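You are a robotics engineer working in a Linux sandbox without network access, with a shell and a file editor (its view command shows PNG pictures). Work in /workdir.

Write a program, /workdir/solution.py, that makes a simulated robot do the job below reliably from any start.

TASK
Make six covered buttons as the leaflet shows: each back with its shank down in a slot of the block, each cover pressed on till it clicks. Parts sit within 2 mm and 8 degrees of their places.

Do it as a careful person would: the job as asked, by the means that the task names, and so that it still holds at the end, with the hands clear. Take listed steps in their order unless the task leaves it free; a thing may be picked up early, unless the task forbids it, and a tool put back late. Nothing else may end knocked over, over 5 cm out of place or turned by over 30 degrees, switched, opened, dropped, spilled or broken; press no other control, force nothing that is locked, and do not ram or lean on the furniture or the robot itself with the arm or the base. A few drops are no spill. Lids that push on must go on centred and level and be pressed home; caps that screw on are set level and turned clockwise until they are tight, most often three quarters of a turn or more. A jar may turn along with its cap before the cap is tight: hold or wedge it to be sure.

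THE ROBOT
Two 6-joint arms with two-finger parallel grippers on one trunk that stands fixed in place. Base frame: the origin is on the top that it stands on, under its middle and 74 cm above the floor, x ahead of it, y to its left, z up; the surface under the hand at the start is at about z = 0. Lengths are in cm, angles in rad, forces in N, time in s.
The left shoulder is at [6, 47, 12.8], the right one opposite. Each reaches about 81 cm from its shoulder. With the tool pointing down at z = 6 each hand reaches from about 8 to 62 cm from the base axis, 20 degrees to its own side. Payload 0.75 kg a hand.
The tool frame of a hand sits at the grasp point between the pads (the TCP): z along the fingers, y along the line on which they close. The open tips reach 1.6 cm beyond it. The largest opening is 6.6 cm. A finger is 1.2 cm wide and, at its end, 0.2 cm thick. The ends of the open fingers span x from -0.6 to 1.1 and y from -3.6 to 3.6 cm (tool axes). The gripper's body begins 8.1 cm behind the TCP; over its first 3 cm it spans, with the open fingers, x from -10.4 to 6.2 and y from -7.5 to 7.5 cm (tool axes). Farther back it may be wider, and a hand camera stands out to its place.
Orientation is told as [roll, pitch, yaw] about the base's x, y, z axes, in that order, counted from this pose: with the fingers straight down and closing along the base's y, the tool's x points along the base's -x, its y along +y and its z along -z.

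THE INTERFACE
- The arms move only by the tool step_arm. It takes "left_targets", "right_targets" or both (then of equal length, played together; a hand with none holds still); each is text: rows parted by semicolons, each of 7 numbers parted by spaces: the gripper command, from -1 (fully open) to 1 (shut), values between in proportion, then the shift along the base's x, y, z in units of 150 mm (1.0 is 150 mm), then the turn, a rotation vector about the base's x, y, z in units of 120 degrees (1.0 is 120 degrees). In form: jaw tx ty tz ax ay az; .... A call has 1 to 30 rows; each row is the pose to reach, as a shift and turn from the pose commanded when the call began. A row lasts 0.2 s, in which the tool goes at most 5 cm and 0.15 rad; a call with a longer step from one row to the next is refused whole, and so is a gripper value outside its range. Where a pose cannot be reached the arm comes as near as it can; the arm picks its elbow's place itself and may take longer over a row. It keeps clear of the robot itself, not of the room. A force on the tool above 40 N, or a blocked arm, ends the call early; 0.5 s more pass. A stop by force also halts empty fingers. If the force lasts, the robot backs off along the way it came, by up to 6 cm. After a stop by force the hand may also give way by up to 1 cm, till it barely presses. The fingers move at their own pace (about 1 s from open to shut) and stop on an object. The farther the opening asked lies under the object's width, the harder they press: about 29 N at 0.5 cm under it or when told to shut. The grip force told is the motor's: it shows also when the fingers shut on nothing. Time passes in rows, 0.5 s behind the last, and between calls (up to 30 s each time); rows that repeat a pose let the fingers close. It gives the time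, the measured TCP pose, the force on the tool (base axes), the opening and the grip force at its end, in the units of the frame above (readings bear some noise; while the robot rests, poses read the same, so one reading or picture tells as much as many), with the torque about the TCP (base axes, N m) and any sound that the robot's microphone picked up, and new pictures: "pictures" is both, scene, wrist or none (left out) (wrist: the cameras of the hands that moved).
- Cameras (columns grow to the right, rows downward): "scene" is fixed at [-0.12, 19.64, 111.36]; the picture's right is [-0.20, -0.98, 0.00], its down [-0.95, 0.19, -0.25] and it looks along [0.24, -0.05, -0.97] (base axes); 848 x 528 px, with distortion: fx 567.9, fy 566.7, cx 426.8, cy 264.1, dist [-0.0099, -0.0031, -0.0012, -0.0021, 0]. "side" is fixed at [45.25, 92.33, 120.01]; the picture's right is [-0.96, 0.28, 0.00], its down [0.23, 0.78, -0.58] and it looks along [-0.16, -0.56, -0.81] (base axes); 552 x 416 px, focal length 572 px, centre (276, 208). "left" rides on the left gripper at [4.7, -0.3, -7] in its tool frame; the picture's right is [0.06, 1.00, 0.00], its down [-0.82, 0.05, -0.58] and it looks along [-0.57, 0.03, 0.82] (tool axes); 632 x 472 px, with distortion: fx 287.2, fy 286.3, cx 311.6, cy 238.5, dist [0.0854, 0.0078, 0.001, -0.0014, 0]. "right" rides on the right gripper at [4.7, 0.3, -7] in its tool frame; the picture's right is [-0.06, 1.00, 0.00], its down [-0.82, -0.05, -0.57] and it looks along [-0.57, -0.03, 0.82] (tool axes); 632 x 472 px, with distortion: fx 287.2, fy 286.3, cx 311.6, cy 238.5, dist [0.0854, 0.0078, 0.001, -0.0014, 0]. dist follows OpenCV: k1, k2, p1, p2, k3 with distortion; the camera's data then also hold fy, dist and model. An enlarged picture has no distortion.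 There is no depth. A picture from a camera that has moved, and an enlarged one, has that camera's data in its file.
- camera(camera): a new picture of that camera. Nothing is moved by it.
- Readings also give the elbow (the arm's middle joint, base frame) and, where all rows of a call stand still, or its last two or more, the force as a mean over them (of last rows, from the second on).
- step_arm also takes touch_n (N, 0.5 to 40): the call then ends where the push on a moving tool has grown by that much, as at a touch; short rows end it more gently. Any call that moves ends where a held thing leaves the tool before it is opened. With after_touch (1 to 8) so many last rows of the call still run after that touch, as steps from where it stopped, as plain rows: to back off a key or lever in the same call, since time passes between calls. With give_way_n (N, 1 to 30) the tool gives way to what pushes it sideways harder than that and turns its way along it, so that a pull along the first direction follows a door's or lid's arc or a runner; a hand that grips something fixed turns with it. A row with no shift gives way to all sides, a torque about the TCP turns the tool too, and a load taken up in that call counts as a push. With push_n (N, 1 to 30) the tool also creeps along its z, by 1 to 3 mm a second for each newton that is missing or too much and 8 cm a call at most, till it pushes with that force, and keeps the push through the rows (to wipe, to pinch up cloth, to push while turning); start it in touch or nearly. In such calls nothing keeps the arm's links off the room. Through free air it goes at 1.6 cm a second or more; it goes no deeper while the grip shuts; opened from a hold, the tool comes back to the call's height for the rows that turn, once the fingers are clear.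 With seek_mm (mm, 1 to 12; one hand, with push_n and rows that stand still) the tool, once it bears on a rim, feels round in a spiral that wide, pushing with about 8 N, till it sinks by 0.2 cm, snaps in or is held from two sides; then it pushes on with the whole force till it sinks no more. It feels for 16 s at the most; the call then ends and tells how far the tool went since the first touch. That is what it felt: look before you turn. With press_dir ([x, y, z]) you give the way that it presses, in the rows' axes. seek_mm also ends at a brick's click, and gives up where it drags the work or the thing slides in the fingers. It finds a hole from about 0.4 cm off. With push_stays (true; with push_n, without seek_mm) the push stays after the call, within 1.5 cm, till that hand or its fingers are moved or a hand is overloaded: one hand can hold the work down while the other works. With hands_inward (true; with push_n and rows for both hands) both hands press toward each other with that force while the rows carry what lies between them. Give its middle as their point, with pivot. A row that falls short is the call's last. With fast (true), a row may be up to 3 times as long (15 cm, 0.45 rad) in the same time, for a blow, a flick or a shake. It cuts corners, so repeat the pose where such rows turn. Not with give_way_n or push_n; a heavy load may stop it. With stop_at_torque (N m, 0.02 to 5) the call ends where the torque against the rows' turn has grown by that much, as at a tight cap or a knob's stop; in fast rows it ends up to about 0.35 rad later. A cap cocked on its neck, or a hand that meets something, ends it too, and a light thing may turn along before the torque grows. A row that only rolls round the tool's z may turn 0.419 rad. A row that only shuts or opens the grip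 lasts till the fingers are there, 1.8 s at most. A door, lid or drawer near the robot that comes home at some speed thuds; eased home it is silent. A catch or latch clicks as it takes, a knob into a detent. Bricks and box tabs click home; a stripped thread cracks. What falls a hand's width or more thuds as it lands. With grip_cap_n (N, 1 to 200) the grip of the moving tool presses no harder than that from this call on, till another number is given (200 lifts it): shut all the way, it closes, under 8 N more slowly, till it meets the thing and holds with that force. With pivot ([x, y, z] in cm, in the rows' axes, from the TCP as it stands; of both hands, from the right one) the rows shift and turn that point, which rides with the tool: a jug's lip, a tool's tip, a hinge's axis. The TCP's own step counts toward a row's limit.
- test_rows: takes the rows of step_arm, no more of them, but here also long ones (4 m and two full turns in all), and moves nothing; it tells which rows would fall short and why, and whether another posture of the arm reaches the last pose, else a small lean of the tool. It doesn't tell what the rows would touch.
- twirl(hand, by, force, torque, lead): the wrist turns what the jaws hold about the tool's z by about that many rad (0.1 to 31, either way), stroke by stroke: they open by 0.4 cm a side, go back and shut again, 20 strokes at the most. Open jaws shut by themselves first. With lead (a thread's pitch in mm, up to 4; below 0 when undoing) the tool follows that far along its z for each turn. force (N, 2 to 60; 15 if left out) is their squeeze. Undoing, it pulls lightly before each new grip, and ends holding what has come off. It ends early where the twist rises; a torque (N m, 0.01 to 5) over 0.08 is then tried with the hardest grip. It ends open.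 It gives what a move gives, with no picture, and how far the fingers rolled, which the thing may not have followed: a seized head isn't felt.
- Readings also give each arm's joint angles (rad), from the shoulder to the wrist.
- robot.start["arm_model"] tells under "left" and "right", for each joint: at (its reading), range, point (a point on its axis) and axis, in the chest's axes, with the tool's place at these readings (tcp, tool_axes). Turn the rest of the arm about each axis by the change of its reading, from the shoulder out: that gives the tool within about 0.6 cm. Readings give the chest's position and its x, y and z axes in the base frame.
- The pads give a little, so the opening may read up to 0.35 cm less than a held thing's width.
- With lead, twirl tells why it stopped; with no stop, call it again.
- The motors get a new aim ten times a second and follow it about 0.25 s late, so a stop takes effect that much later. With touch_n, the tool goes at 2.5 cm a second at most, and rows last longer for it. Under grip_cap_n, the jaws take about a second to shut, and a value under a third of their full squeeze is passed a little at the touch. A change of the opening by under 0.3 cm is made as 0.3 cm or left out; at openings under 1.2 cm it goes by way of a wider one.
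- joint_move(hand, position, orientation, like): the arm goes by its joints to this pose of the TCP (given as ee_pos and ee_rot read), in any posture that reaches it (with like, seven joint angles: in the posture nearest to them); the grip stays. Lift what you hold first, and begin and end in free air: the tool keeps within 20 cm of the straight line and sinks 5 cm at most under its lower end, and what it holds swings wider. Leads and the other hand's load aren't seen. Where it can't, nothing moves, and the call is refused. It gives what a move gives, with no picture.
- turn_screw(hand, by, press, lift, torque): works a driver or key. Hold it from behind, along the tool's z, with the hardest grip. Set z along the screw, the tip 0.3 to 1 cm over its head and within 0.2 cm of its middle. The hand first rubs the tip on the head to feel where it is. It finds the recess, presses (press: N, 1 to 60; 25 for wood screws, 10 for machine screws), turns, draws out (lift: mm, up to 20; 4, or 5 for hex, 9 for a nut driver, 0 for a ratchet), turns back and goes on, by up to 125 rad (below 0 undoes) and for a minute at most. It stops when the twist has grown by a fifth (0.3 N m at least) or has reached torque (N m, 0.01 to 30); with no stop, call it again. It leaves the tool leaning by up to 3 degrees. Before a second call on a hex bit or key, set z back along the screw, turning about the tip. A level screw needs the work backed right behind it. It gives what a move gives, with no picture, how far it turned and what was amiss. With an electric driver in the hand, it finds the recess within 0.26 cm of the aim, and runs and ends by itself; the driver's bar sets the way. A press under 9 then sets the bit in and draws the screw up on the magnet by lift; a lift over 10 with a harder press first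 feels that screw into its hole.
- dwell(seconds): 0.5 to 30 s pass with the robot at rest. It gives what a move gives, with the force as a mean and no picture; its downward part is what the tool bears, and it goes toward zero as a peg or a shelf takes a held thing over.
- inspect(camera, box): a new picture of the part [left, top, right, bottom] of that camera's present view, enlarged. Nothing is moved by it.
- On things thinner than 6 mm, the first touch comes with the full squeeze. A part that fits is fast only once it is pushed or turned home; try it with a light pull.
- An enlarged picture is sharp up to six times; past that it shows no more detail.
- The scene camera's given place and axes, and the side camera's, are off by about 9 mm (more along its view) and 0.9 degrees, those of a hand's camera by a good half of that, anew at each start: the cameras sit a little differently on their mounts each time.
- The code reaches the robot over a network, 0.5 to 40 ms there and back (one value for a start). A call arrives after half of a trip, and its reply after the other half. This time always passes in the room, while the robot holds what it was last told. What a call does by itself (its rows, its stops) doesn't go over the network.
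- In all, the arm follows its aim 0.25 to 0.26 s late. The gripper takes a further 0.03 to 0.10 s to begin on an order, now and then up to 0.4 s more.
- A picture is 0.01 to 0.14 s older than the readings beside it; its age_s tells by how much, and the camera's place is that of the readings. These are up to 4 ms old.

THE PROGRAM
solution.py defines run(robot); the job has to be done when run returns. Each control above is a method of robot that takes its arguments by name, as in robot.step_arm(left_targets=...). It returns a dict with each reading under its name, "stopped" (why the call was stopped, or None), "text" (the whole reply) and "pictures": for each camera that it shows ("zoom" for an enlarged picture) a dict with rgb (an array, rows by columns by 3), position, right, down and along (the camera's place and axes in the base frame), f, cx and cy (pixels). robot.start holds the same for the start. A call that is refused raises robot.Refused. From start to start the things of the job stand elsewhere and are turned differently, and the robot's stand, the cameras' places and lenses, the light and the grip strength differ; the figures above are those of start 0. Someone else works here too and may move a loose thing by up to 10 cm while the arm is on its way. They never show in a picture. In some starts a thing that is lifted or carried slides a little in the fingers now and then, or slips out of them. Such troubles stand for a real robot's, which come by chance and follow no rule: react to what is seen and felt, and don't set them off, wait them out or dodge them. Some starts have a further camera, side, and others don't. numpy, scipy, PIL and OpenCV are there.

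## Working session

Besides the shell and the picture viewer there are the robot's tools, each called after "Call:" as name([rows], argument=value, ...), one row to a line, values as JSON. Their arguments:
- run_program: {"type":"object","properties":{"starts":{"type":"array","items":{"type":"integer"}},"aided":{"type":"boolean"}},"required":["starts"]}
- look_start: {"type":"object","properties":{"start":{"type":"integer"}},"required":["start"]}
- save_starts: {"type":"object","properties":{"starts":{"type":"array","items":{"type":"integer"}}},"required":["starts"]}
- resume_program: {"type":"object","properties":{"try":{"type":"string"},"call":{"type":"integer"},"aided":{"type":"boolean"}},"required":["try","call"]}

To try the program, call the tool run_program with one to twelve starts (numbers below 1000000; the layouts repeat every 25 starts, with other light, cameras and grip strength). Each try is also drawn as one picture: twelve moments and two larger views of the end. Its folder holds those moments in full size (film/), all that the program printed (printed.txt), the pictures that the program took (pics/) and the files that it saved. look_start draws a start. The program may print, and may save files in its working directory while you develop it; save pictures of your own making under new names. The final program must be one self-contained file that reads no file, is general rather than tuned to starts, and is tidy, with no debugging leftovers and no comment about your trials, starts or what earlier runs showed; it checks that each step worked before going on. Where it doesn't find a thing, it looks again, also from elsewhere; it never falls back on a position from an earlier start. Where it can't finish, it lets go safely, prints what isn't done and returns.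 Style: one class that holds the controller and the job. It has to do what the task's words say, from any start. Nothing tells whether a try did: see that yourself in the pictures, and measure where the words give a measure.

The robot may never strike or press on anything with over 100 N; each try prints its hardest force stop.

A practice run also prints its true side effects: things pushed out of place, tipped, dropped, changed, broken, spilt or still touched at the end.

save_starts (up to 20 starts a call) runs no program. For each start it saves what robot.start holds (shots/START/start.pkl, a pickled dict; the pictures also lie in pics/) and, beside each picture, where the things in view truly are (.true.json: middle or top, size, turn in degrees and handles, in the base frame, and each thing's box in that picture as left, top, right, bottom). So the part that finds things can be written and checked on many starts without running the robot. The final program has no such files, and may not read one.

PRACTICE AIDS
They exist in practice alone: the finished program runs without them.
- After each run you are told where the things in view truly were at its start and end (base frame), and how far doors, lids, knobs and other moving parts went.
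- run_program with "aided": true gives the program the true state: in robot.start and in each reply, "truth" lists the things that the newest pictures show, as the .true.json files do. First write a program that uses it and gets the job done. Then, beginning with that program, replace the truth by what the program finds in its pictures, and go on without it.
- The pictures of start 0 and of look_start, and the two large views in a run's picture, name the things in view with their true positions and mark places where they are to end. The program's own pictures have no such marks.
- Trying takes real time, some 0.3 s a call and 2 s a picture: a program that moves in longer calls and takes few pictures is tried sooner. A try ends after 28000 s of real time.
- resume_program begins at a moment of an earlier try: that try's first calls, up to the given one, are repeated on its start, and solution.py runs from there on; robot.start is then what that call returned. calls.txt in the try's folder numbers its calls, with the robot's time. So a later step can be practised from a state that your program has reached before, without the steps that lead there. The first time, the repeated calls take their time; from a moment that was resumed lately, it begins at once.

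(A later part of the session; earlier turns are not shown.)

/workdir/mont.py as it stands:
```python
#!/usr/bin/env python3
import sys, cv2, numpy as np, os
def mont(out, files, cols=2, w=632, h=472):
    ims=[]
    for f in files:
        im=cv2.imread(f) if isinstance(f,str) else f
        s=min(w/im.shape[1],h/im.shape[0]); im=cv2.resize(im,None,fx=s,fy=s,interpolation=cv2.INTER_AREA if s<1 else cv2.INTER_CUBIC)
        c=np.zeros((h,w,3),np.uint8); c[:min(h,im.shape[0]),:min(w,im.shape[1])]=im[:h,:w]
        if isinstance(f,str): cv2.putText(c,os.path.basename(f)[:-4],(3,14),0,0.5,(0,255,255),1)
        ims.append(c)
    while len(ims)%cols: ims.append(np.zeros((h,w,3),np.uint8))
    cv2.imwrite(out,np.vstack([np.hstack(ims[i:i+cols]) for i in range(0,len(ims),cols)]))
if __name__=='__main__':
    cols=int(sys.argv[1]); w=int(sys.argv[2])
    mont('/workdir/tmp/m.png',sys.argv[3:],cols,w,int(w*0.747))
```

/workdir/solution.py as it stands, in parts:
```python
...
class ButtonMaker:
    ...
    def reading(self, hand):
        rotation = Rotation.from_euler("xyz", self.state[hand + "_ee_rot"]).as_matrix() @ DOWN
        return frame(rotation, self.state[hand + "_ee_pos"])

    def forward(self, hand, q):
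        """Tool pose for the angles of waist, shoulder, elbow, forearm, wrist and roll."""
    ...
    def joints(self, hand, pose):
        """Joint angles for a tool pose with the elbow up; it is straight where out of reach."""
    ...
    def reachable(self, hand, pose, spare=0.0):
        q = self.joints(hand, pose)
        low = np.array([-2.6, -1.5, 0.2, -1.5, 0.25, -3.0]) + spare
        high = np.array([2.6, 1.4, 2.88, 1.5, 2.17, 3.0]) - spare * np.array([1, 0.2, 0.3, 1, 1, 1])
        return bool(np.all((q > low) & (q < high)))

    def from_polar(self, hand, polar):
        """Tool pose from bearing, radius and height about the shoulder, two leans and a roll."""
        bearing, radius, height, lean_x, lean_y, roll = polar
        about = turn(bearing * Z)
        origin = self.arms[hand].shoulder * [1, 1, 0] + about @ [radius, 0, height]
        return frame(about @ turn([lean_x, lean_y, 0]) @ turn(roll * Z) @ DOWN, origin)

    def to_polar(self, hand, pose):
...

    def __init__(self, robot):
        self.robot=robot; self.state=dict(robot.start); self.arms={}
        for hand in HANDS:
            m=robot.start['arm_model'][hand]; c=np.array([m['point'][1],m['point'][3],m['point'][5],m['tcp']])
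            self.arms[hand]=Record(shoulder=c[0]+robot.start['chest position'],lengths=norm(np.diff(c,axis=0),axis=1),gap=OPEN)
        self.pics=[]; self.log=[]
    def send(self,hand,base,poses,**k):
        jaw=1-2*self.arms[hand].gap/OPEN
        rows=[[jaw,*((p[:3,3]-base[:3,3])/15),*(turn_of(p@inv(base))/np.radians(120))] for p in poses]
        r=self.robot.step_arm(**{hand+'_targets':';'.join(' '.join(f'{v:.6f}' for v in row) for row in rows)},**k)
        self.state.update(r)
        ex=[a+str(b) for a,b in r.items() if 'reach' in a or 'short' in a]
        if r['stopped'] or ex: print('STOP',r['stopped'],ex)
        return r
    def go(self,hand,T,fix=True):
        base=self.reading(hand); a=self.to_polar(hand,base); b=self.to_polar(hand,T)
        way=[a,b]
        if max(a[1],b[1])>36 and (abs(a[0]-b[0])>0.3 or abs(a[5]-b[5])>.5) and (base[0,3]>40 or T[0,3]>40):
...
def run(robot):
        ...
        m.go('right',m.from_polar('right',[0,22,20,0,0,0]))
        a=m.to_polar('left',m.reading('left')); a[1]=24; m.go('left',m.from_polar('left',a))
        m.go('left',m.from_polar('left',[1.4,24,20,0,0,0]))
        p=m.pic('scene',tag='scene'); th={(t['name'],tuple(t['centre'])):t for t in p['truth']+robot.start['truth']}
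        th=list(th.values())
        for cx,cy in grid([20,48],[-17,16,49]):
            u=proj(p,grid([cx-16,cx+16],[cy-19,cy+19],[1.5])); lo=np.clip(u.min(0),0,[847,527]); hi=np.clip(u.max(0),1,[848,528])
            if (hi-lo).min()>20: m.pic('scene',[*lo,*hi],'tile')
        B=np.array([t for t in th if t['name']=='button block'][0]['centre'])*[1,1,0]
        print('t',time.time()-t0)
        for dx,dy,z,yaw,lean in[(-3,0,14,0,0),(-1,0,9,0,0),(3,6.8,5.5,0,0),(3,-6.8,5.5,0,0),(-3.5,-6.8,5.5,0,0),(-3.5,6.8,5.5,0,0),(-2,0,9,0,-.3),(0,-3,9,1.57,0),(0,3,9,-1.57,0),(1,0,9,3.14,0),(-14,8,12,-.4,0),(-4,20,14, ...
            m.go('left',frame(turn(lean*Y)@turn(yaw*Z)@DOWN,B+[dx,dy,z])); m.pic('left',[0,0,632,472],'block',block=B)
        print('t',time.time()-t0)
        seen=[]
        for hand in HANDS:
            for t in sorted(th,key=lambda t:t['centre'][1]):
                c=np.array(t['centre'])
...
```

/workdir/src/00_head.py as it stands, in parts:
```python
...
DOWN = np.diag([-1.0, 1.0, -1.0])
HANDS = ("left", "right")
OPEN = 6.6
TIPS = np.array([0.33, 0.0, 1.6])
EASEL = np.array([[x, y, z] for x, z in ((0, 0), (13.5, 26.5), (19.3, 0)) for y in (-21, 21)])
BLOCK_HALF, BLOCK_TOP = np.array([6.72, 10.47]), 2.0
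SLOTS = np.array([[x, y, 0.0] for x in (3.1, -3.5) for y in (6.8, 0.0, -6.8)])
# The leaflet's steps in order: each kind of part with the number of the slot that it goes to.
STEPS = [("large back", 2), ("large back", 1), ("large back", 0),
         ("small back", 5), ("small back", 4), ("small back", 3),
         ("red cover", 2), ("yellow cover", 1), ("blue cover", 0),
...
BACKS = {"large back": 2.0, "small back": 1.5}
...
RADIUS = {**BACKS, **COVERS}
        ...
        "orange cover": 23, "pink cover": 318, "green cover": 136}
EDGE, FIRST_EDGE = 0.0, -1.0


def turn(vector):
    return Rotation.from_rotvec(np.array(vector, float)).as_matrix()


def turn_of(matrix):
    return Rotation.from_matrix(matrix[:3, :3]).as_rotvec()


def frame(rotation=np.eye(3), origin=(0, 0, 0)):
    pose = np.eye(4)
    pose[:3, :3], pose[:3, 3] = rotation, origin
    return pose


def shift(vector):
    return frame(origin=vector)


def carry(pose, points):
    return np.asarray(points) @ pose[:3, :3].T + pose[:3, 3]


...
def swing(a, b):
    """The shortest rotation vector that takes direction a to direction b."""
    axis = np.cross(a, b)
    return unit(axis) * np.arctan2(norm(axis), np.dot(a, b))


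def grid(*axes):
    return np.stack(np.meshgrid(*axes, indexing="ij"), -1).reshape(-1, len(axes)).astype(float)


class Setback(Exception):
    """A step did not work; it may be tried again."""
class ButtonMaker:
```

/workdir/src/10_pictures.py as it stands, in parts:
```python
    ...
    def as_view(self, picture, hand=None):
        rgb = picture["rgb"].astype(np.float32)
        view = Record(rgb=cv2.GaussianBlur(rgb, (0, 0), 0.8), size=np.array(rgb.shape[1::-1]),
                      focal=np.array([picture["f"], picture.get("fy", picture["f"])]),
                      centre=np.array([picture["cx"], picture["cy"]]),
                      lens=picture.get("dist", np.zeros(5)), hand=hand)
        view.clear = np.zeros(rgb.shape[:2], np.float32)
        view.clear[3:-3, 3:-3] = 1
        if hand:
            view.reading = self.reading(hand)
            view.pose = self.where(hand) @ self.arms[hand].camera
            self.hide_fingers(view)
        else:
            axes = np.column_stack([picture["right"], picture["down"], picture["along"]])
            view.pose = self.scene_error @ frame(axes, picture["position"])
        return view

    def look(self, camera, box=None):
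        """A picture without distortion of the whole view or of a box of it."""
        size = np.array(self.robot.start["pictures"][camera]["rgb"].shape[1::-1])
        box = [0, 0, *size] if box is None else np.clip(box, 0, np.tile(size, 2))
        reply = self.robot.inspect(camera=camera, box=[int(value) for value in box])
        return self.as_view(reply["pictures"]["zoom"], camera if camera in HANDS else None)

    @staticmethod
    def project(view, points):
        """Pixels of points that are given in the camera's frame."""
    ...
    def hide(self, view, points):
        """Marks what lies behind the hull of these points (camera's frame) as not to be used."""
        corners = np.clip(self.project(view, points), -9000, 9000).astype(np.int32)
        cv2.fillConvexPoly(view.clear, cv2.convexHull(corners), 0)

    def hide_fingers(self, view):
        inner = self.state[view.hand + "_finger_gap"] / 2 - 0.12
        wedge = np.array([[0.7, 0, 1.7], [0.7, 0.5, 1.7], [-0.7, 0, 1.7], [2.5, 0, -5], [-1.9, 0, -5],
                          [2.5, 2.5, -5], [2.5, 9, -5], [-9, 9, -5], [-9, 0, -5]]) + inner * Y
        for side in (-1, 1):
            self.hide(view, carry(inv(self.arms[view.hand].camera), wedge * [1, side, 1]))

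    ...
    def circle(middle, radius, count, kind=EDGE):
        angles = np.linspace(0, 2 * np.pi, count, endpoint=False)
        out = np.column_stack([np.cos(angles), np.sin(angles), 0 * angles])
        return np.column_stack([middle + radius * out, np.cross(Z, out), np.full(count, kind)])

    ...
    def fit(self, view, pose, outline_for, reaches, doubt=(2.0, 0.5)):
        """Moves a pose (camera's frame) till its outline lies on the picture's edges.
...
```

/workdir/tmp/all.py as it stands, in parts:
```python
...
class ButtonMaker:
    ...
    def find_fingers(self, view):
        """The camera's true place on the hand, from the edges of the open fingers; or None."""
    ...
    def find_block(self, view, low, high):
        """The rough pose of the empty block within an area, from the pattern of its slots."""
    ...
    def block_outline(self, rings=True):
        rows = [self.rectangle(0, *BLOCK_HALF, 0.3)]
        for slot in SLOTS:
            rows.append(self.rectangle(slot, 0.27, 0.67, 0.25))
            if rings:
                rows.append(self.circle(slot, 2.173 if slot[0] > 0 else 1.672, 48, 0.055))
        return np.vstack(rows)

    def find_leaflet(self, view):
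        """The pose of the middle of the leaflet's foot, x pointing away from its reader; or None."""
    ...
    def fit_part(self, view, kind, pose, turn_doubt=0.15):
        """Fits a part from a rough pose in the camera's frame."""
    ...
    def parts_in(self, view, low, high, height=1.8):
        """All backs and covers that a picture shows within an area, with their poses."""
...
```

View /workdir/tmp/m.png

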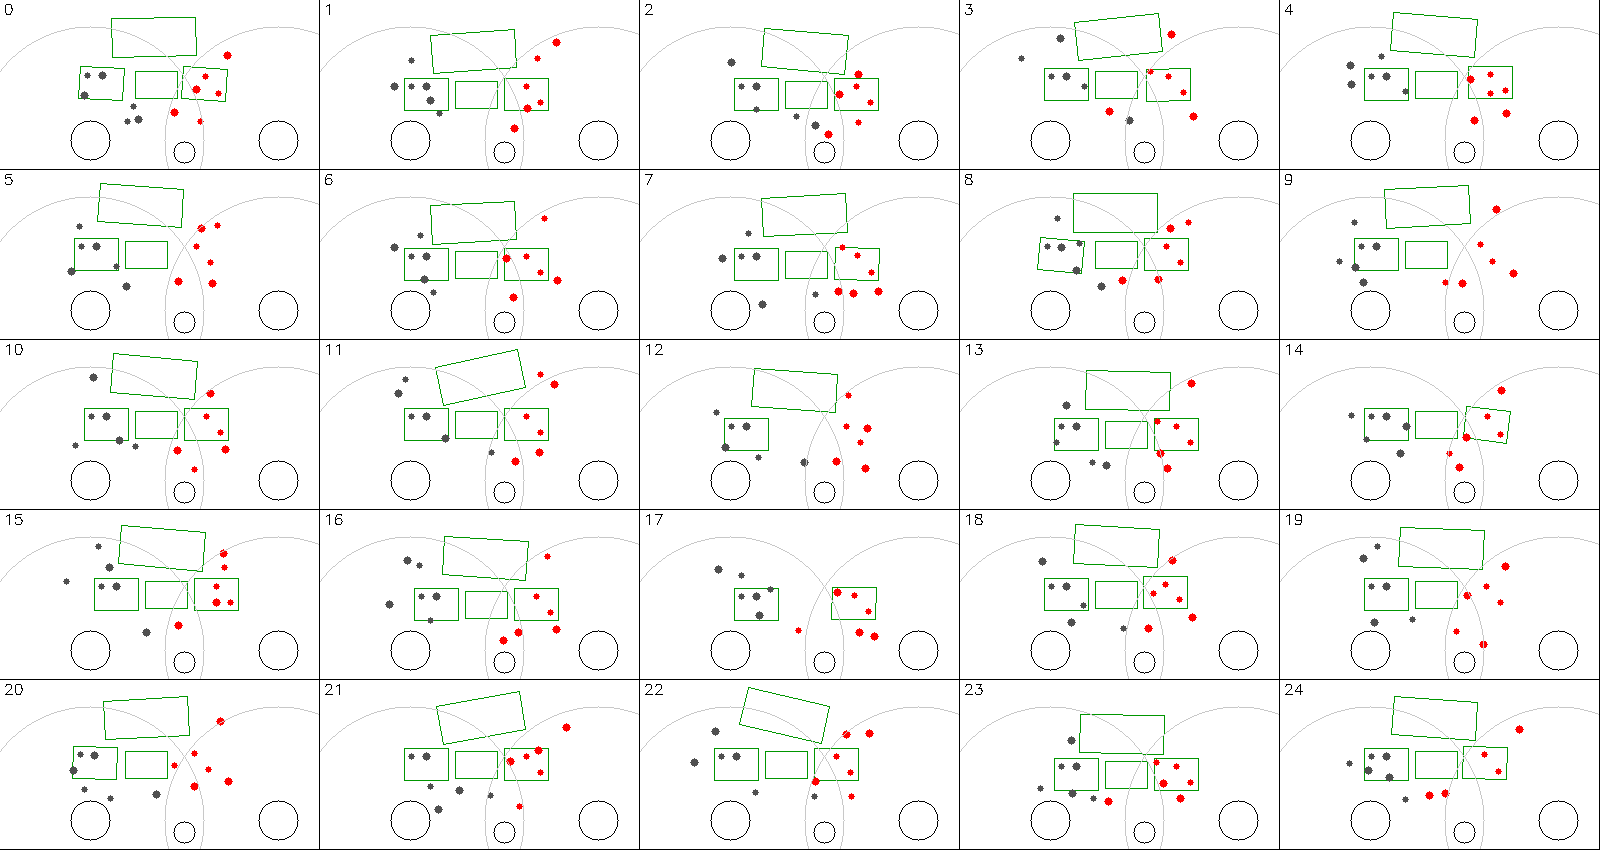

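```bash
cd /workdir && python3 - <<'EOF'
import re
p='src/00_head.py'; s=open(p).read()
s=s.replace('''EDGE, FIRST_EDGE = 0.0, -1.0
''','''EDGE, FIRST_EDGE = 0.0, -1.0
# How far each joint's command has to lead it before it overcomes its friction.
FRICTION = np.array([0.003, 0.009, 0.008, 0.003, 0.002, 0.003])
STIFFNESS = np.array([43.0, 265.0, 227.0, 78.0, 37.0, 10.4]) * 100
# Balls (x, y, z, radius in the tool's frame) that enclose the gripper and the wrist.
HULL = np.array([[0.3, 3.2, 0.8, 0.9], [0.3, -3.2, 0.8, 0.9], [0.3, 4, -2.5, 1.5], [0.3, -4, -2.5, 1.5],
                 [0, 5.5, -6, 2], [0, -5.5, -6, 2], [0, 5, -9.5, 2.8], [0, -5, -9.5, 2.8],
                 [4.2, 0, -8.7, 2.3], [-8, 0, -10, 2.8], [-8.5, 0, -13, 3], [-4, 0, -12, 3],
                 [0, 0, -15, 4], [0, 0, -21, 4]])
''')
s=s.replace('''def shift(vector):''','''def camera_pose(picture):
    axes = np.column_stack([picture["right"], picture["down"], picture["along"]])
    return frame(Rotation.from_matrix(axes).as_matrix(), picture["position"])


def shift(vector):''')
s=s.replace('''def grid(*axes):''','''def tilt_of(pose):
    return norm(swing(Z, pose[:3, 2]))


def levelled(pose):
    return frame(turn(swing(pose[:3, 2], Z)) @ pose[:3, :3], pose[:3, 3])


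def apart(a, b):
    """The level distance between two poses."""
    return norm(a[:2, 3] - b[:2, 3])


def grid(*axes):''')
s+='''    def __init__(self, robot):
        self.robot, self.state = robot, dict(robot.start)
        self.scene_error = np.eye(4)
        self.block = self.leaflet = None
        self.loose = []
        self.filled = {}
        self.arms = {}
        for hand in HANDS:
            model = robot.start["arm_model"][hand]
            corners = np.array([*model["point"][1:6:2], model["tcp"]])
            mount = inv(self.reading(hand)) @ camera_pose(robot.start["pictures"][hand])
            self.arms[hand] = Record(
                shoulder=corners[0] + robot.start["chest position"], lengths=norm(np.diff(corners, axis=0), axis=1),
                mount=mount, camera=mount, twist=np.zeros(3), offset=np.zeros(3), calibrated=False,
                aim=self.reading(hand), slack=np.zeros(6), gap=OPEN, held=None)

'''
open(p,'w').write(s)
p='src/10_pictures.py'; s=open(p).read()
s=s.replace('''            view.reading = self.reading(hand)
            view.pose = self.where(hand) @ self.arms[hand].camera
            self.hide_fingers(view)
        else:
            axes = np.column_stack([picture["right"], picture["down"], picture["along"]])
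            view.pose = self.scene_error @ frame(axes, picture["position"])
''','''            view.pose = self.where(hand) @ self.arms[hand].camera
            self.hide_fingers(view)
        else:
            view.pose = self.scene_error @ camera_pose(picture)
''')
s=s.replace('''    @staticmethod
    def project(view, points):''','''    def look_at(self, camera, points):
        """An enlarged picture that takes in these points of the base frame."""
        whole = self.as_view(self.robot.start["pictures"][camera], camera if camera in HANDS else None)
        pixels = self.pixels(whole, points)
        low = np.clip(pixels.min(0), 0, whole.size - 100)
        return self.look(camera, [*low, *np.maximum(pixels.max(0), low + 100)])

    @staticmethod
    def project(view, points):''')
open(p,'w').write(s)
EOF
cat > src/22_motion.py <<'EOF'

    # ------------------------------------------------------------------ motion

    def corrected(self, hand, pose, sign=1):
        """The true tool pose for a read one or, with sign -1, the read one for a true one."""
        arm = self.arms[hand]
        twist = turn(self.to_polar(hand, pose)[0] * Z) @ arm.twist
        return frame(turn(sign * twist) @ pose[:3, :3], pose[:3, 3] + sign * arm.offset)

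    def where(self, hand):
        return self.corrected(hand, self.reading(hand))

    def learn(self, hand, pose):
        """Takes this as the tool's true pose now."""
        arm, read = self.arms[hand], self.reading(hand)
        arm.twist = turn(-self.to_polar(hand, read)[0] * Z) @ turn_of(pose @ inv(read))
        arm.offset = pose[:3, 3] - read[:3, 3]

    def send(self, hand, aims, **options):
        """Commands these poses one row each, with the opening that the arm's record holds."""
        arm = self.arms[hand]
        for first in range(0, len(aims), 30):
            rows = [[1 - 2 * arm.gap / OPEN, *(aim[:3, 3] - arm.aim[:3, 3]) / 15,
                     *turn_of(aim @ inv(arm.aim)) / np.radians(120)] for aim in aims[first:first + 30]]
            text = ";".join(" ".join(f"{value:.6f}" for value in row) for row in rows)
            reply = self.robot.step_arm(**{hand + "_targets": text}, **options)
            self.state.update(reply)
            arm.aim = aims[first:first + 30][-1]
            if reply["stopped"]:
                arm.aim, arm.slack = self.reading(hand), np.zeros(6)
                raise Setback(f"the {hand} arm was stopped: {reply['stopped']}")
        return reply

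    def follow(self, hand, poses, force=(0, 0, 0)):
        """Leads the tool through true poses, allowing for the joints' friction and sag."""
        arm = self.arms[hand]
        q = self.joints(hand, self.reading(hand))
        unloaded = self.forward(hand, q + arm.slack)
        sag, droop = arm.aim[:3, 3] - unloaded[:3, 3], arm.aim[:3, :3] @ unloaded[:3, :3].T
        aims = []
        for pose in poses:
            goal = self.joints(hand, self.corrected(hand, pose, -1))
            arm.slack = np.where(np.abs(goal - q) > 5e-4, np.sign(goal - q) * FRICTION, arm.slack)
            aim, q = self.forward(hand, goal + arm.slack), goal
            aims.append(frame(droop @ aim[:3, :3], aim[:3, 3] + sag))
        return self.send(hand, aims + aims[-1:] * 2)

    def line(self, hand, start, end, pace):
        """Poses along a straight way, at most pace apart, turning as the wrist's joints allow."""
        first, last = self.to_polar(hand, start), self.to_polar(hand, end)

        def at(share):
            place = self.to_polar(hand, frame(DOWN, start[:3, 3] + share * (end - start)[:3, 3]))[:3]
            return self.from_polar(hand, [*place, *(first + share * (last - first))[3:]])

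        rough = [at(share) for share in np.linspace(0, 1, 5)]
        turning = 4 * max(norm(turn_of(a @ inv(b))) for a, b in zip(rough, rough[1:]))
        count = int(max(norm((end - start)[:3, 3]) / pace, turning / 0.1)) + 1
        return [at((index + 1) / count) for index in range(count)]

    def move(self, hand, goal, pace=1.0, within=None):
        """Goes straight to a pose; with within, corrects until the readings are that near to it."""
        for _ in range(3):
            self.follow(hand, self.line(hand, self.where(hand), goal, pace))
            if within is None or norm((self.where(hand) - goal)[:3, 3]) < within:
                return

    def set_gap(self, hand, gap):
        self.arms[hand].gap = min(gap, OPEN)
        self.send(hand, [self.arms[hand].aim] * 4)

    def clearance(self, hand, pose):
        """How far the gripper at this pose keeps from the leaflet, what is behind it and the trunk."""
        balls, radii = carry(pose, HULL[:, :3]), HULL[:, 3]
        from_axis = norm(balls[:, :2], axis=1)
        from_base = norm(balls[:, :2] - self.arms[hand].shoulder[:2], axis=1)
        gaps = [from_axis - 2.8, np.maximum(from_axis - 5.5, balls[:, 2] - 6), from_base - 8,
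                np.where(HULL[:, 2] < -4, balls[:, 2] - 1.5, 99)]
        if self.leaflet is not None:
            x, y, z = carry(inv(self.leaflet), balls).T
            profile = np.max([0.454 * z - 0.891 * x, z - 26.5, x - 19.3], 0)
            outside = np.array([profile, np.abs(y) - 21])
            gaps.append(norm(np.maximum(outside, 0), axis=0) + np.minimum(outside.max(0), 0))
            rear = max([carry(self.leaflet, EASEL)[:, 0].max() + 2] + [part.pose[0, 3] + 8 for part in self.loose])
            gaps.append(rear - balls[:, 0])
        return np.min(np.array(gaps) - radii)

    def route(self, hand, start, end, pace):
        """A way between two poses in free air, round the obstacles where the straight one is not clear."""
        wanted = min(2.5, self.clearance(hand, start) - 0.3, self.clearance(hand, end) - 0.3)
        first, last = self.to_polar(hand, start), self.to_polar(hand, end)
        places = (start[:3, 3] + end[:3, 3]) / 2 + grid(range(-20, 21, 5), range(-20, 21, 5), [0])
        places = sorted(places, key=lambda p: norm(p - start[:3, 3]) + norm(p - end[:3, 3]))
        for place in [None, *places]:
            stops = [start, end]
            if place is not None:
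                polar = self.to_polar(hand, frame(DOWN, place))[:3]
                stops[1:1] = [self.from_polar(hand, [*polar, *ends[3:]]) for ends in (first, last)]
                if not all(self.reachable(hand, p) and self.clearance(hand, p) > wanted for p in stops[1:3]):
                    continue
            way = [pose for a, b in zip(stops, stops[1:]) for pose in self.line(hand, a, b, pace)]
            if all(self.reachable(hand, pose, -0.05) and self.clearance(hand, pose) > wanted for pose in way):
                return way
        raise Setback(f"no clear way for the {hand} hand")

    def travel(self, hand, goal, height):
        """Rises to this height, if lower, goes over to the goal and comes down on it."""
        start = self.where(hand)
        over = [shift(max(0, height - pose[2, 3]) * Z) @ pose for pose in (start, goal)]
        pace = 2.5 if self.arms[hand].held else 3.5
        way = self.line(hand, start, over[0], 2.0) + self.route(hand, *over, pace)
        self.follow(hand, way + self.line(hand, over[1], goal, 2.0))

    def park(self, hand, bearing=0.0):
        """Draws the hand back beside its own shoulder, away from the work."""
        self.travel(hand, self.from_polar(hand, [0, 23, 19, 0, 0, 0]), 9)
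        if bearing:
            self.travel(hand, self.from_polar(hand, [bearing, 25, 19, 0, 0, 0]), 9)
EOF
cat > src/30_survey.py <<'EOF'

    # ------------------------------------------------------------------ finding things

    def fit_block(self, view, rough):
        """Fits the block, minus what hides it, from its known pose; gives it in the camera's frame."""
        view = Record(**{**vars(view), "clear": view.clear.copy()})
        to_camera = inv(view.pose)
        covered = [(kind, to_camera @ self.seat(kind, slot)) for slot, kind in self.filled.items()]
        if view.hand and self.arms[view.hand].held:
            arm = self.arms[view.hand]
            covered.append((arm.held.kind, inv(arm.camera) @ arm.held.pose))
        for kind, pose in covered:
            self.hide(view, carry(pose, self.body(kind, 0.06)))
        pose = to_camera @ self.block
        scale = view.focal[0] / max(norm(pose[:3, 3]), 11)
        if rough:
            reaches = [max(2, rough * share * scale) for share in (1, 0.7, 0.4, 0.25)]
            pose = self.fit(view, pose, lambda eye: self.block_outline(False), reaches, (rough, 0.05)).pose
        reaches = [max(1.5, reach * scale) for reach in (0.25, 0.15, 0.08, 0.06)]
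        return self.fit(view, pose, lambda eye: self.block_outline(), reaches, (0.5, 0.03))

    def seat(self, kind, slot):
        """The pose of a part that is home at this slot."""
        return self.block @ shift(SLOTS[slot] + (0.8 if kind in BACKS else 1.4) * Z)

    def body(self, kind, margin=0.0):
        """Points that enclose a part, a back's shank left out."""
        radius = RADIUS[kind]
        rims = ([(radius, 0), (radius, -0.8)] if kind in BACKS else
                [(0.5 * radius, 0), (radius, -0.4), (radius, -1.4)])
        return np.vstack([self.circle(height * Z, size + margin, 24)[:, :3] for size, height in rims])

    @staticmethod
    def at_height(view, pose, height):
        """A pose moved along the camera's ray to this height."""
        ray = pose[:3, 3] - view.pose[:3, 3]
        return shift(ray * (height - pose[2, 3]) / ray[2]) @ pose

    def locate_block(self):
        """The block's pose as the scene camera sees it."""
        self.block = self.find_block(self.look("scene"), [15, -15], [48, 40])
        if self.block is None:
            raise Setback("the block is not to be seen")
        view = self.look_at("scene", carry(self.block, grid([-12, 12], [-15, 15], [0])))
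        fitted = self.fit_block(view, 0.8)
        if fitted.share < 0.4:
            raise Setback("the block is not clearly seen")
        self.block = self.at_height(view, levelled(view.pose @ fitted.pose), BLOCK_TOP)

    def calibrate(self, hand):
        """Finds the hand's camera from its fingers, and the hand's true pose from the block."""
        arm = self.arms[hand]
        bearing, radius = self.to_polar(hand, frame(DOWN, self.block[:3, 3]))[:2]
        for short, height in ((3, 13), (6, 11), (9, 16), (1, 9)):
            radial = self.from_polar(hand, [bearing, min(radius, 57) - short, height, 0, 0, 0])
            choices = [radial @ frame(turn(roll * Z)) for roll in (0, 0.4, -0.4, 0.8, -0.8)]
            self.travel(hand, max(choices, key=lambda pose: min(self.clearance(hand, pose), 4)), 13)
            camera = self.find_fingers(self.look(hand))
            if camera is None:
                continue
            arm.camera = camera
            view = self.look(hand)
            fitted = self.search_block(view)
            if fitted.share > 0.62:
                self.learn(hand, self.block @ inv(camera @ fitted.pose))
                arm.calibrated = True
                return
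        raise Setback(f"the {hand} camera does not make out its fingers and the block")

    def search_block(self, view):
        """Fits the block in a hand's picture when its place there is only roughly known."""
        fits = []
        for offset in sorted(grid([-1.5, 0, 1.5], [-1.5, 0, 1.5], [0]), key=norm):
            fits.append(self.fit_block(Record(**{**vars(view), "pose": shift(offset) @ view.pose}), 1.6))
            if fits[-1].share > 0.75:
                break
        return max(fits, key=lambda fitted: fitted.share)
EOF
cat > dev/exp1.py <<'EOF'

import time,pickle
np.set_printoptions(precision=2,suppress=True,linewidth=200)
class Spy:
    def __init__(s,r): s.r=r; s.start=r.start; s.Refused=r.Refused; s.truth={}; s.n=0; s.last=[]; s.note(r.start)
    def note(s,o):
        if o.get('truth'): s.last=o['truth']
    def __getattr__(s,name):
        f=getattr(s.r,name)
        def g(**k):
            o=f(**k); s.n+=1; s.note(o); s.reply=o
            ex={a:b for a,b in o.items() if a not in s.start and 'mean' not in a and a!='truth'}
            if ex and name=='step_arm': print('   #',s.n,ex)
            return o
        return g
def run(robot):
    r=Spy(robot); m=ButtonMaker(r); t0=time.time()
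    m.park('right'); m.park('left',1.3)
    m.locate_block(); print('block',m.block[:3,3],np.degrees(turn_of(m.block)))
    v=m.look('scene'); th=r.last; m.leaflet=m.find_leaflet(v)
    m.calibrate('left'); arm=m.arms['left']; print('cal',arm.offset,np.degrees(arm.twist),arm.camera[:3,3])
    B=np.array([t for t in th if t['name']=='button block'][0]['centre'])
    off=np.r_[(m.block[:3,3]-B)[:2],0]
    h='left'
    backs=sorted([t for t in th if t['name'].endswith('n back') and t['tilt']==0 and 20<t['centre'][0]<42],key=lambda t:t['name'])
    slots={'large back':[2,1,0],'small back':[5,4,3]}
    for t in backs[:3]:
        kind=t['name'].replace('button ',''); slot=slots[kind].pop(0)
        P=frame(turn(np.radians(t['yaw']+90)*Z),np.array(t['centre'])+off+.8*Z)
        def grasp(P):
            c=[]
            for a in(0,np.pi):
                R=P[:3,:3]@turn(a*Z)@DOWN; c.append(frame(R,carry(P,[0,0,-.45])-R@(TIPS-.3*Z)))
            return min(c,key=lambda T:abs(m.to_polar(h,T)[5]-roll))
        roll=0; roll=m.to_polar(h,grasp(P))[5]
        arm.gap=OPEN
        m.travel(h,shift(3.5*Z)@grasp(P),9)
        v=m.look(h); ps=m.parts_in(v,P[:2,3]-5,P[:2,3]+5)
        if not ps: print('none',r.n); continue
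        p=min(ps,key=lambda p:apart(p.pose,P)); print(kind,r.n,'seen',p.kind,p.pose[:3,3]-P[:3,3],round(p.share,2),np.degrees(tilt_of(p.pose)).round(1)); P=levelled(p.pose)
        arm.gap=2*RADIUS[kind]+1.6
        for up in(1.4,0,0,0):
            G=shift(up*Z)@grasp(P); m.move(h,G); e=(m.where(h)-G)[:3,3]
            v=m.look_at(h,carry(P,m.body(kind,1.0))); f=m.fit_part(v,kind,inv(v.pose)@P); Q=v.pose@f.pose
            print('  ',r.n,'up',up,'read err',e,'part moved',Q[:3,3]-P[:3,3],'tilt',np.degrees(swing(Z,Q[:3,2])),round(f.share,2),round(f.shown,2)); P=levelled(Q)
            d=(inv(m.where(h))@grasp(P))[:3,3]
            if abs(d[1])<.07 and norm(d)<.15: break
        print('  before',d); m.set_gap(h,0); print('  gap',m.state['left_finger_gap'],m.state['left_grip_force'])
        arm.held=Record(kind=kind,pose=inv(m.where(h))@P)
        def inhand(v):
            f=m.fit_part(v,kind,inv(arm.camera)@arm.held.pose); H=arm.camera@f.pose; D=inv(arm.held.pose)@H
            print('     inhand',r.n,D[:3,3],np.degrees(turn_of(D)),round(f.share,2),round(f.shown,2)); return H
        m.move(h,shift(2*Z)@m.where(h))
        S=m.seat(kind,slot)
        S=min([S,S@frame(turn(np.pi*Z))],key=lambda S:norm(turn_of(S@inv(arm.held.pose)@frame(DOWN))))
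        m.travel(h,shift(2.4*Z)@S@inv(arm.held.pose),7.2)
        arm.held.pose=inhand(m.look_at(h,carry(m.where(h)@arm.held.pose,m.body(kind,.5))))
        def see(rough=0):
            v=m.look(h); f=m.fit_block(v,rough); H=inhand(v)
            before=m.where(h)
            if f.share>.5: m.learn(h,m.block@inv(arm.camera@f.pose))
            D=inv(S)@m.where(h)@arm.held.pose; tip=carry(m.where(h)@arm.held.pose,[0,0,-1.6])-S[:3,3]+.8*Z
            tt=min([t for t in r.last if t['name'].endswith('n back')],key=lambda t:norm(t['centre'][:2]+off[:2]-S[:2,3]))
            print('  ',r.n,'block',round(f.share,2),round(f.shown,2),'jump',(m.where(h)-before)[:3,3],'tip',tip,'rot',np.degrees(turn_of(D)),'mid',carry(m.where(h)@arm.held.pose,[0,0,-.8])-S[:3,3]+.8*Z,'TRUE',tt['centre']-(B+SLOTS[slot]+Z),tt['yaw'],tt['tilt'],'F',m.state['left_contact_force'])
            return tip
        see(0.8)
        for up in(1.5,1.1,1.05,1.0,1.0,1.0):
            G=shift(up*Z)@S@inv(arm.held.pose); m.move(h,G); print('   up',up,'read err',(m.where(h)-G)[:3,3]); tip=see()
            if up<1.2 and norm(tip[:2])<.05: break
        G=shift(-.1*Z)@S@inv(arm.held.pose); m.move(h,G,.15); print('   down read err',(m.where(h)-G)[:3,3]); tip=see()
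        m.set_gap(h,2*RADIUS[kind]+1.2); arm.held=None; m.filled[slot]=kind
        m.move(h,shift(4*Z)@m.where(h)); m.look(h)
        tt=min([t for t in r.last if t['name'].endswith('n back')],key=lambda t:norm(t['centre'][:2]+off[:2]-S[:2,3])); print('  END',tt['centre']-(B+SLOTS[slot]+Z),tt['yaw'],tt['tilt'],round(time.time()-t0))
EOF
cat src/*.py dev/exp1.py > solution.py && python3 -m pyflakes solution.py 2>&1 | head; python3 -c "import solution"
```

```text
python3.13: No module named pyflakes
```

Call:
run_program(starts=[4], aided=true)

```text
start 4: the program crashed; ended at 22 s after 10 calls; force stops 0; side effects: none; picture: runs/008_start4/film.png
truly, at the start (base frame, cm): large button back middle [43.1, 56.8, 0.8], turned -86.0 degrees; large button back middle [37.7, 39.0, 1.6], turned 0.0 degrees; large button back middle [33.9, 56.5, 0.8], turned -103.0 degrees; small button back middle [37.7, 46.2, 1.6], turned 0.0 degrees; small button back middle [30.2, 29.2, 1.6], turned -58.0 degrees; small button back middle [47.9, 41.4, 0.8], turned -29.0 degrees; blue button cover middle [19.3, -21.0, 0.7], turned -130.0 degrees; yellow button cover middle [36.1, -3.4, 1.5], turned -172.0 degrees; red button cover middle [15.6, -5.4, 0.7], turned -24.0 degrees; green button cover middle [30.7, -20.5, 1.5], turned -90.0 degrees; pink button cover middle [38.6, -13.3, 1.5], turned -90.0 degrees; orange button cover middle [29.4, -13.1, 1.5], turned 32.0 degrees; cover board middle [34.6, -13.3, 0.4], turned -90.0 degrees; button block middle [33.7, 14.0, 1.0], turned -90.0 degrees; back board middle [33.7, 39.0, 0.8], turned -90.0 degrees; button leaflet middle [58.5, 15.0, 13.3], turned -95.0 degrees
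truly, at the end (base frame, cm): large button back middle [43.1, 56.8, 0.8], turned -86.0 degrees; large button back middle [37.7, 39.0, 1.6], turned 0.0 degrees; large button back middle [33.9, 56.5, 0.8], turned -103.0 degrees; small button back middle [37.7, 46.2, 1.6], turned 0.0 degrees; small button back middle [30.2, 29.2, 1.6], turned -58.0 degrees; small button back middle [47.9, 41.4, 0.8], turned -29.0 degrees; blue button cover middle [19.3, -21.0, 0.7], turned -130.0 degrees; yellow button cover middle [36.1, -3.4, 1.5], turned -172.0 degrees; red button cover middle [15.6, -5.4, 0.7], turned -24.0 degrees; green button cover middle [30.7, -20.5, 1.5], turned -90.0 degrees; pink button cover middle [38.6, -13.3, 1.5], turned -90.0 degrees; orange button cover middle [29.4, -13.1, 1.5], turned 32.0 degrees; button block middle [33.7, 14.0, 1.0], turned -90.0 degrees; orange neckerchief middle [36.4, -47.3, 2.0], its own corners [[34.8, -60.5, 0.1], [40.9, -47.4, 0.1], [42.8, -33.0, 0.1], [24.0, -45.4, 0.1]], 24% lying open; back board middle [33.7, 39.0, 0.8], turned -90.0 degrees; button leaflet middle [58.5, 15.0, 13.3], turned -95.0 degrees
   # 1 {"right joints allow a turn about the tool's z of": [2.967, -2.967]}
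   # 2 {"left joints allow a turn about the tool's z of": [2.967, -2.967]}
   # 3 {"left joints allow a turn about the tool's z of": [2.967, -2.967]}
block [32.66 12.84  2.  ] [-0.    0.    0.18]
   # 7 {"left joints allow a turn about the tool's z of": [2.967, -2.967]}
   # 8 {"left joints allow a turn about the tool's z of": [2.967, -2.967]}
cal [-1.29 -1.6  -0.09] [ 0.88 -1.75  0.59] [ 4.52 -0.69 -7.27]
Traceback (most recent call last):
  File "solution.py", line 724, in run
    B=np.array([t for t in th if t['name']=='button block'][0]['centre'])
               ~~~~~~~~~~~~~~~~~~~~~~~~~~~~~~~~~~~~~~~~~~~~^^^
IndexError: list index out of range
```

```bash
cd /workdir && python3 - <<'EOF'
p='dev/exp1.py'; s=open(p).read()
s=s.replace("and a!='truth'}","and a!='truth' and 'allow' not in a}")
s=s.replace("v=m.look('scene'); th=r.last; m.leaflet=m.find_leaflet(v)","v=m.look('scene'); print([t['name'] for t in r.reply.get('truth',[])]); th=r.camera(camera='scene')['truth']; m.leaflet=m.find_leaflet(v)")
s=s.replace("    B=np.array([t for t in th if","    d=shift(-arm.offset*[1,1,0]); m.block=d@m.block; m.leaflet=d@m.leaflet; arm.offset[:2]=0\n    B=np.array([t for t in th+robot.start['truth']+r.last if")
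open(p,'w').write(s)
EOF
cat src/*.py dev/exp1.py > solution.py
```

```text
(no output)
```

Call:
run_program(starts=[4], aided=true)

```text
start 4: the program ran to its end; ended at 105 s after 89 calls; force stops 0; side effects: none; picture: runs/009_start4/film.png
truly, at the start (base frame, cm): large button back middle [43.1, 56.8, 0.8], turned -86.0 degrees; large button back middle [37.7, 39.0, 1.6], turned 0.0 degrees; large button back middle [33.9, 56.5, 0.8], turned -103.0 degrees; small button back middle [37.7, 46.2, 1.6], turned 0.0 degrees; small button back middle [30.2, 29.2, 1.6], turned -58.0 degrees; small button back middle [47.9, 41.4, 0.8], turned -29.0 degrees; blue button cover middle [19.3, -21.0, 0.7], turned -130.0 degrees; yellow button cover middle [36.1, -3.4, 1.5], turned -172.0 degrees; red button cover middle [15.6, -5.4, 0.7], turned -24.0 degrees; green button cover middle [30.7, -20.5, 1.5], turned -90.0 degrees; pink button cover middle [38.6, -13.3, 1.5], turned -90.0 degrees; orange button cover middle [29.4, -13.1, 1.5], turned 32.0 degrees; cover board middle [34.6, -13.3, 0.4], turned -90.0 degrees; button block middle [33.7, 14.0, 1.0], turned -90.0 degrees; back board middle [33.7, 39.0, 0.8], turned -90.0 degrees; button leaflet middle [58.5, 15.0, 13.3], turned -95.0 degrees
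truly, at the end (base frame, cm): large button back middle [43.1, 56.8, 0.8], turned -86.0 degrees; large button back middle [36.8, 7.2, 2.0], turned 91.0 degrees; large button back middle [36.8, 14.0, 2.0], turned -89.0 degrees; small button back middle [30.2, 7.2, 2.0], turned 90.0 degrees; small button back middle [30.2, 29.2, 1.6], turned -58.0 degrees; small button back middle [47.9, 41.4, 0.8], turned -29.0 degrees; blue button cover middle [19.3, -21.0, 0.7], turned -130.0 degrees; yellow button cover middle [36.1, -3.4, 1.5], turned -172.0 degrees; red button cover middle [15.6, -5.4, 0.7], turned -24.0 degrees; green button cover middle [30.7, -20.5, 1.5], turned -90.0 degrees; pink button cover middle [38.6, -13.3, 1.5], turned -90.0 degrees; orange button cover middle [29.4, -13.1, 1.5], turned 32.0 degrees; button block middle [33.7, 14.0, 1.0], turned -90.0 degrees; orange neckerchief middle [36.4, -47.3, 2.0], its own corners [[34.8, -60.5, 0.1], [40.9, -47.4, 0.1], [42.8, -33.0, 0.1], [24.0, -45.4, 0.1]], 24% lying open; cover board middle [34.6, -13.3, 0.4], turned -90.0 degrees; button leaflet middle [58.5, 15.0, 13.3], turned -95.0 degrees
n small back [-0.3  -0.34  0.05] 0.9 2.7
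   65 up 1.4 read err [ 0.12 -0.07  0.06] part moved [ 0.09 -0.05  0.  ] tilt [ 0.87  1.83 -0.  ] 0.93 1.0
   67 up 0 read err [-0.02 -0.01  0.01] part moved [ 0.05 -0.01  0.  ] tilt [ 0.81  1.88 -0.  ] 0.92 1.0
  before [0.   0.07 0.01]
  gap 2.88 20.3
     inhand 71 [ 0.   -0.03  0.  ] [ 1.97 -0.9   0.01] 0.81 0.75
     inhand 72 [ 0.    0.01 -0.01] [ 0.33 -0.14 -0.42] 0.85 0.73
   72 block 0.91 0.25 jump [-0.03 -0.08 -0.07] tip [-0.08  0.28  0.95] rot [ 0.3  -0.09  0.34] mid [-0.08  0.29  1.75] TRUE [-0.1  0.3  1.8] 90.0 0 F [-0.3, 1.7, 1.0]
   up 1.5 read err [ 0.18 -0.09  0.16]
     inhand 74 [ 0.01  0.01 -0.01] [-0.36 -0.34  0.02] 0.84 0.74
   74 block 0.89 0.26 jump [ 0.    0.02 -0.01] tip [ 0.2  -0.07  0.85] rot [-0.02  0.31 -0.26] mid [ 0.2  -0.07  1.65] TRUE [ 0.2 -0.1  1.7] 90.0 0 F [-3.7, 7.0, -0.8]
   up 1.1 read err [-0.06  0.11 -0.03]
     inhand 76 [0.01 0.01 0.  ] [-0.1  -0.86 -0.13] 0.86 0.74
   76 block 0.86 0.25 jump [-0.02 -0.03  0.01] tip [-0.08  0.08  0.28] rot [-0.1   0.06  0.15] mid [-0.08  0.08  1.08] TRUE [-0.1  0.1  1.1] 90.0 0 F [0.5, -1.4, 2.9]
   up 1.05 read err [ 0.04 -0.09  0.07]
     inhand 78 [0.02 0.01 0.01] [ 0.05 -1.03 -0.23] 0.86 0.73
   78 block 0.89 0.25 jump [ 0.02 -0.   -0.01] tip [ 0.05 -0.1   0.32] rot [ 0.13 -0.16  0.21] mid [ 0.06 -0.1   1.12] TRUE [-0.  -0.1  1.2] 90.0 0 F [-4.4, 4.7, -0.7]
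   up 1.0 read err [-0.03  0.07 -0.15]
     inhand 80 [0.02 0.01 0.01] [ 0.14 -1.1  -0.25] 0.87 0.73
   80 block 0.85 0.24 jump [-0.    0.01  0.01] tip [-0.03  0.09  0.05] rot [-0.23 -0.03 -0.09] mid [-0.03  0.08  0.85] TRUE [-0.1  0.1  0.9] 90.0 0 F [3.0, -3.5, -1.0]
   up 1.0 read err [-0.06 -0.11  0.05]
     inhand 82 [0.01 0.01 0.01] [ 0.22 -0.83 -0.35] 0.86 0.73
   82 block 0.87 0.24 jump [-0.01  0.03  0.01] tip [-0.07 -0.08  0.27] rot [-0.14 -0.1  -0.31] mid [-0.07 -0.08  1.07] TRUE [-0.1 -0.1  1.1] 90.0 0 F [-0.7, 1.0, -3.4]
   up 1.0 read err [-0.1   0.08 -0.2 ]
     inhand 84 [0.01 0.01 0.  ] [-0.03 -0.95 -0.2 ] 0.86 0.74
   84 block 0.87 0.23 jump [ 0.02 -0.01  0.  ] tip [-0.09  0.07  0.  ] rot [-0.11 -0.26  0.45] mid [-0.08  0.07  0.8 ] TRUE [-0.1  0.1  0.8] 91.0 0 F [4.2, -7.2, -0.8]
   down read err [0.03 0.01 0.2 ]
     inhand 86 [0.01 0.01 0.01] [ 0.26 -1.14 -0.33] 0.91 0.73
   86 block 0.86 0.21 jump [-0.01  0.01  0.  ] tip [ 0.01  0.01 -0.7 ] rot [ 0.18 -0.15  0.11] mid [0.02 0.02 0.1 ] TRUE [-0.   0.   0.1] 90.0 0 F [0.1, -0.5, 1.8]
  END [-0.  0.  0.] 90.0 0 126
```

```bash
cd /workdir && grep -v inhand runs/009_start4/printed.txt | head -48 | cut -c1-200; ./mont.py 3 520 runs/009_start4/pics/0{67,71,72,84,86,89}_zoom.png
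```

```text
block [32.66 12.84  2.  ] [-0.    0.    0.18]
['large button back', 'large button back', 'large button back', 'small button back', 'small button back', 'small button back', 'blue button cover', 'yellow button cover', 'red button cover', 'green bu
cal [-1.28 -1.61 -0.09] [ 0.91 -1.69  0.58] [ 4.52 -0.69 -7.27]
large back 13 seen large back [-0.26 -0.24  0.  ] 0.88 2.0
   15 up 1.4 read err [-0.07 -0.13 -0.04] part moved [ 0.05 -0.04  0.02] tilt [ 1.16  0.8  -0.  ] 0.91 1.0
   17 up 0 read err [-0.01  0.03  0.03] part moved [ 0.01 -0.01 -0.02] tilt [ 1.15  0.77 -0.  ] 0.91 1.0
  before [-0.04  0.02  0.04]
  gap 3.88 20.0
   22 block 0.93 0.16 jump [ 0.07 -0.02  0.02] tip [-0.05  0.34  1.04] rot [ 1.76  0.64 -0.03] mid [-0.04  0.31  1.84] TRUE [-0.1  0.3  1.9] 90.0 2 F [-1.2, 2.7, 1.6]
   up 1.5 read err [ 0.12  0.04 -0.39]
   24 block 0.94 0.15 jump [-0.    0.03  0.02] tip [0.11 0.08 0.33] rot [0.31 0.28 0.03] mid [0.11 0.08 1.13] TRUE [0.1 0.1 1.2] 90.0 1 F [6.8, -8.6, -1.3]
   up 1.1 read err [-0.03  0.   -0.01]
   26 block 0.91 0.16 jump [ 0.   -0.03  0.01] tip [-0.02 -0.04  0.3 ] rot [-0.2  -0.24  0.07] mid [-0.02 -0.04  1.1 ] TRUE [-0.   0.   1.1] 90.0 0 F [7.1, -7.6, -0.8]
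   down read err [-0.03 -0.21  0.88]
   28 block 0.93 0.15 jump [0.   0.02 0.01] tip [-0.   -0.23 -0.02] rot [-0.85 -0.53 -0.25] mid [-0.01 -0.21  0.78] TRUE [-0.  -0.2  0.8] 90.0 1 F [-3.3, 4.4, 6.8]
  END [-0.  0.  0.] 91.0 0 51
large back 33 seen large back [-0.28 -0.59  0.05] 0.86 2.8
   35 up 1.4 read err [-0.15 -0.22 -0.02] part moved [ 0.08  0.06 -0.04] tilt [-0.5   1.46  0.  ] 0.86 1.0
   37 up 0 read err [-0.    0.09  0.03] part moved [ 0.03 -0.01 -0.  ] tilt [-0.48  1.54  0.  ] 0.86 1.0
   39 up 0 read err [ 0.07 -0.03  0.04] part moved [-0.    0.02  0.02] tilt [-0.52  1.57  0.  ] 0.88 1.0
  before [0.08 0.03 0.03]
  gap 3.88 19.9
   44 block 0.93 0.18 jump [0.04 0.02 0.01] tip [-0.04  0.6   1.28] rot [0.45 0.94 0.04] mid [-0.02  0.59  2.08] TRUE [-0.   0.6  2.1] -90.0 1 F [-0.7, -0.4, 2.6]
   up 1.5 read err [ 0.09 -0.   -0.16]
   46 block 0.93 0.18 jump [-0.04  0.01 -0.03] tip [0.05 0.01 0.52] rot [-0.06  0.15  0.  ] mid [0.05 0.01 1.32] TRUE [-0.   0.   1.3] -90.0 0 F [1.7, -2.2, 1.6]
   up 1.1 read err [0.01 0.1  0.05]
   48 block 0.92 0.18 jump [-0.   -0.03  0.01] tip [-0.    0.06  0.36] rot [-0.05  0.14  0.04] mid [-0.    0.07  1.16] TRUE [-0.   0.1  1.2] -90.0 0 F [0.6, -0.6, 1.6]
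   up 1.05 read err [-0.01 -0.12  0.08]
   50 block 0.92 0.18 jump [0.02 0.   0.  ] tip [ 0.03 -0.12  0.33] rot [-0.08 -0.49  0.05] mid [ 0.03 -0.12  1.13] TRUE [-0.  -0.1  1.1] -90.0 0 F [0.3, 0.4, 2.3]
   up 1.0 read err [-0.19  0.07 -0.14]
   52 block 0.9 0.17 jump [-0.01  0.02  0.02] tip [-0.22  0.1   0.09] rot [0.33 0.52 0.02] mid [-0.21  0.1   0.89] TRUE [-0.2  0.1  0.9] -90.0 1 F [-3.2, 2.4, 0.9]
   up 1.0 read err [ 0.27 -0.15  0.22]
   54 block 0.93 0.18 jump [-0.    0.01  0.01] tip [ 0.28 -0.15  0.42] rot [-0.21 -0.27 -0.14] mid [ 0.28 -0.15  1.22] TRUE [ 0.3 -0.2  1.2] -90.0 0 F [-1.4, 1.5, -1.4]
   up 1.0 read err [-0.15 -0.1  -0.18]
   56 block 0.93 0.17 jump [-0.01 -0.02 -0.02] tip [-0.16 -0.12 -0.  ] rot [-0.01 -0.02  0.27] mid [-0.16 -0.12  0.8 ] TRUE [-0.2 -0.1  0.8] -90.0 0 F [5.7, -4.8, -0.5]
   down read err [ 0.1  -0.13  0.77]
   58 block 0.92 0.17 jump [0.01 0.01 0.01] tip [ 0.13 -0.16 -0.12] rot [-0.78 -0.44 -0.19] mid [ 0.12 -0.14  0.68] TRUE [-0.  -0.2  0.8] -90.0 11 F [0.6, -1.1, 13.0]
  END [-0.  0.  0.] -89.0 0 89
small back 63 seen small back [-0.3  -0.34  0.05] 0.9 2.7
   65 up 1.4 read err [ 0.12 -0.07  0.06] part moved [ 0.09 -0.05  0.  ] tilt [ 0.87  1.83 -0.  ] 0.93 1.0
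   67 up 0 read err [-0.02 -0.01  0.01] part moved [ 0.05 -0.01  0.  ] tilt [ 0.81  1.88 -0.  ] 0.92 1.0
  before [0.   0.07 0.01]
  gap 2.88 20.3
   72 block 0.91 0.25 jump [-0.03 -0.08 -0.07] tip [-0.08  0.28  0.95] rot [ 0.3  -0.09  0.34] mid [-0.08  0.29  1.75] TRUE [-0.1  0.3  1.8] 90.0 0 F [-0.3, 1.7, 1.0]
   up 1.5 read err [ 0.18 -0.09  0.16]
   74 block 0.89 0.26 jump [ 0.    0.02 -0.01] tip [ 0.2  -0.07  0.85] rot [-0.02  0.31 -0.26] mid [ 0.2  -0.07  1.65] TRUE [ 0.2 -0.1  1.7] 90.0 0 F [-3.7, 7.0, -0.8]
   up 1.1 read err [-0.06  0.11 -0.03]
   76 block 0.86 0.25 jump [-0.02 -0.03  0.01] tip [-0.08  0.08  0.28] rot [-0.1   0.06  0.15] mid [-0.08  0.08  1.08] TRUE [-0.1  0.1  1.1] 90.0 0 F [0.5, -1.4, 2.9][ WARN:0@0.007] global loadsave.cpp:275 findDecoder imread_('runs/009_start4/pics/067_zoom.png'): can't open/read file: check file path/integrity
Traceback (most recent call last):
  File "/workdir/./mont.py", line 15, in <module>
    mont('/workdir/tmp/m.png',sys.argv[3:],cols,w,int(w*0.747))
    ~~~~^^^^^^^^^^^^^^^^^^^^^^^^^^^^^^^^^^^^^^^^^^^^^^^^^^^^^^^
  File "/workdir/./mont.py", line 7, in mont
    s=min(w/im.shape[1],h/im.shape[0]); im=cv2.resize(im,None,fx=s,fy=s,interpolation=cv2.INTER_AREA if s<1 else cv2.INTER_CUBIC)
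            ^^^^^^^^
AttributeError: 'NoneType' object has no attribute 'shape'
```

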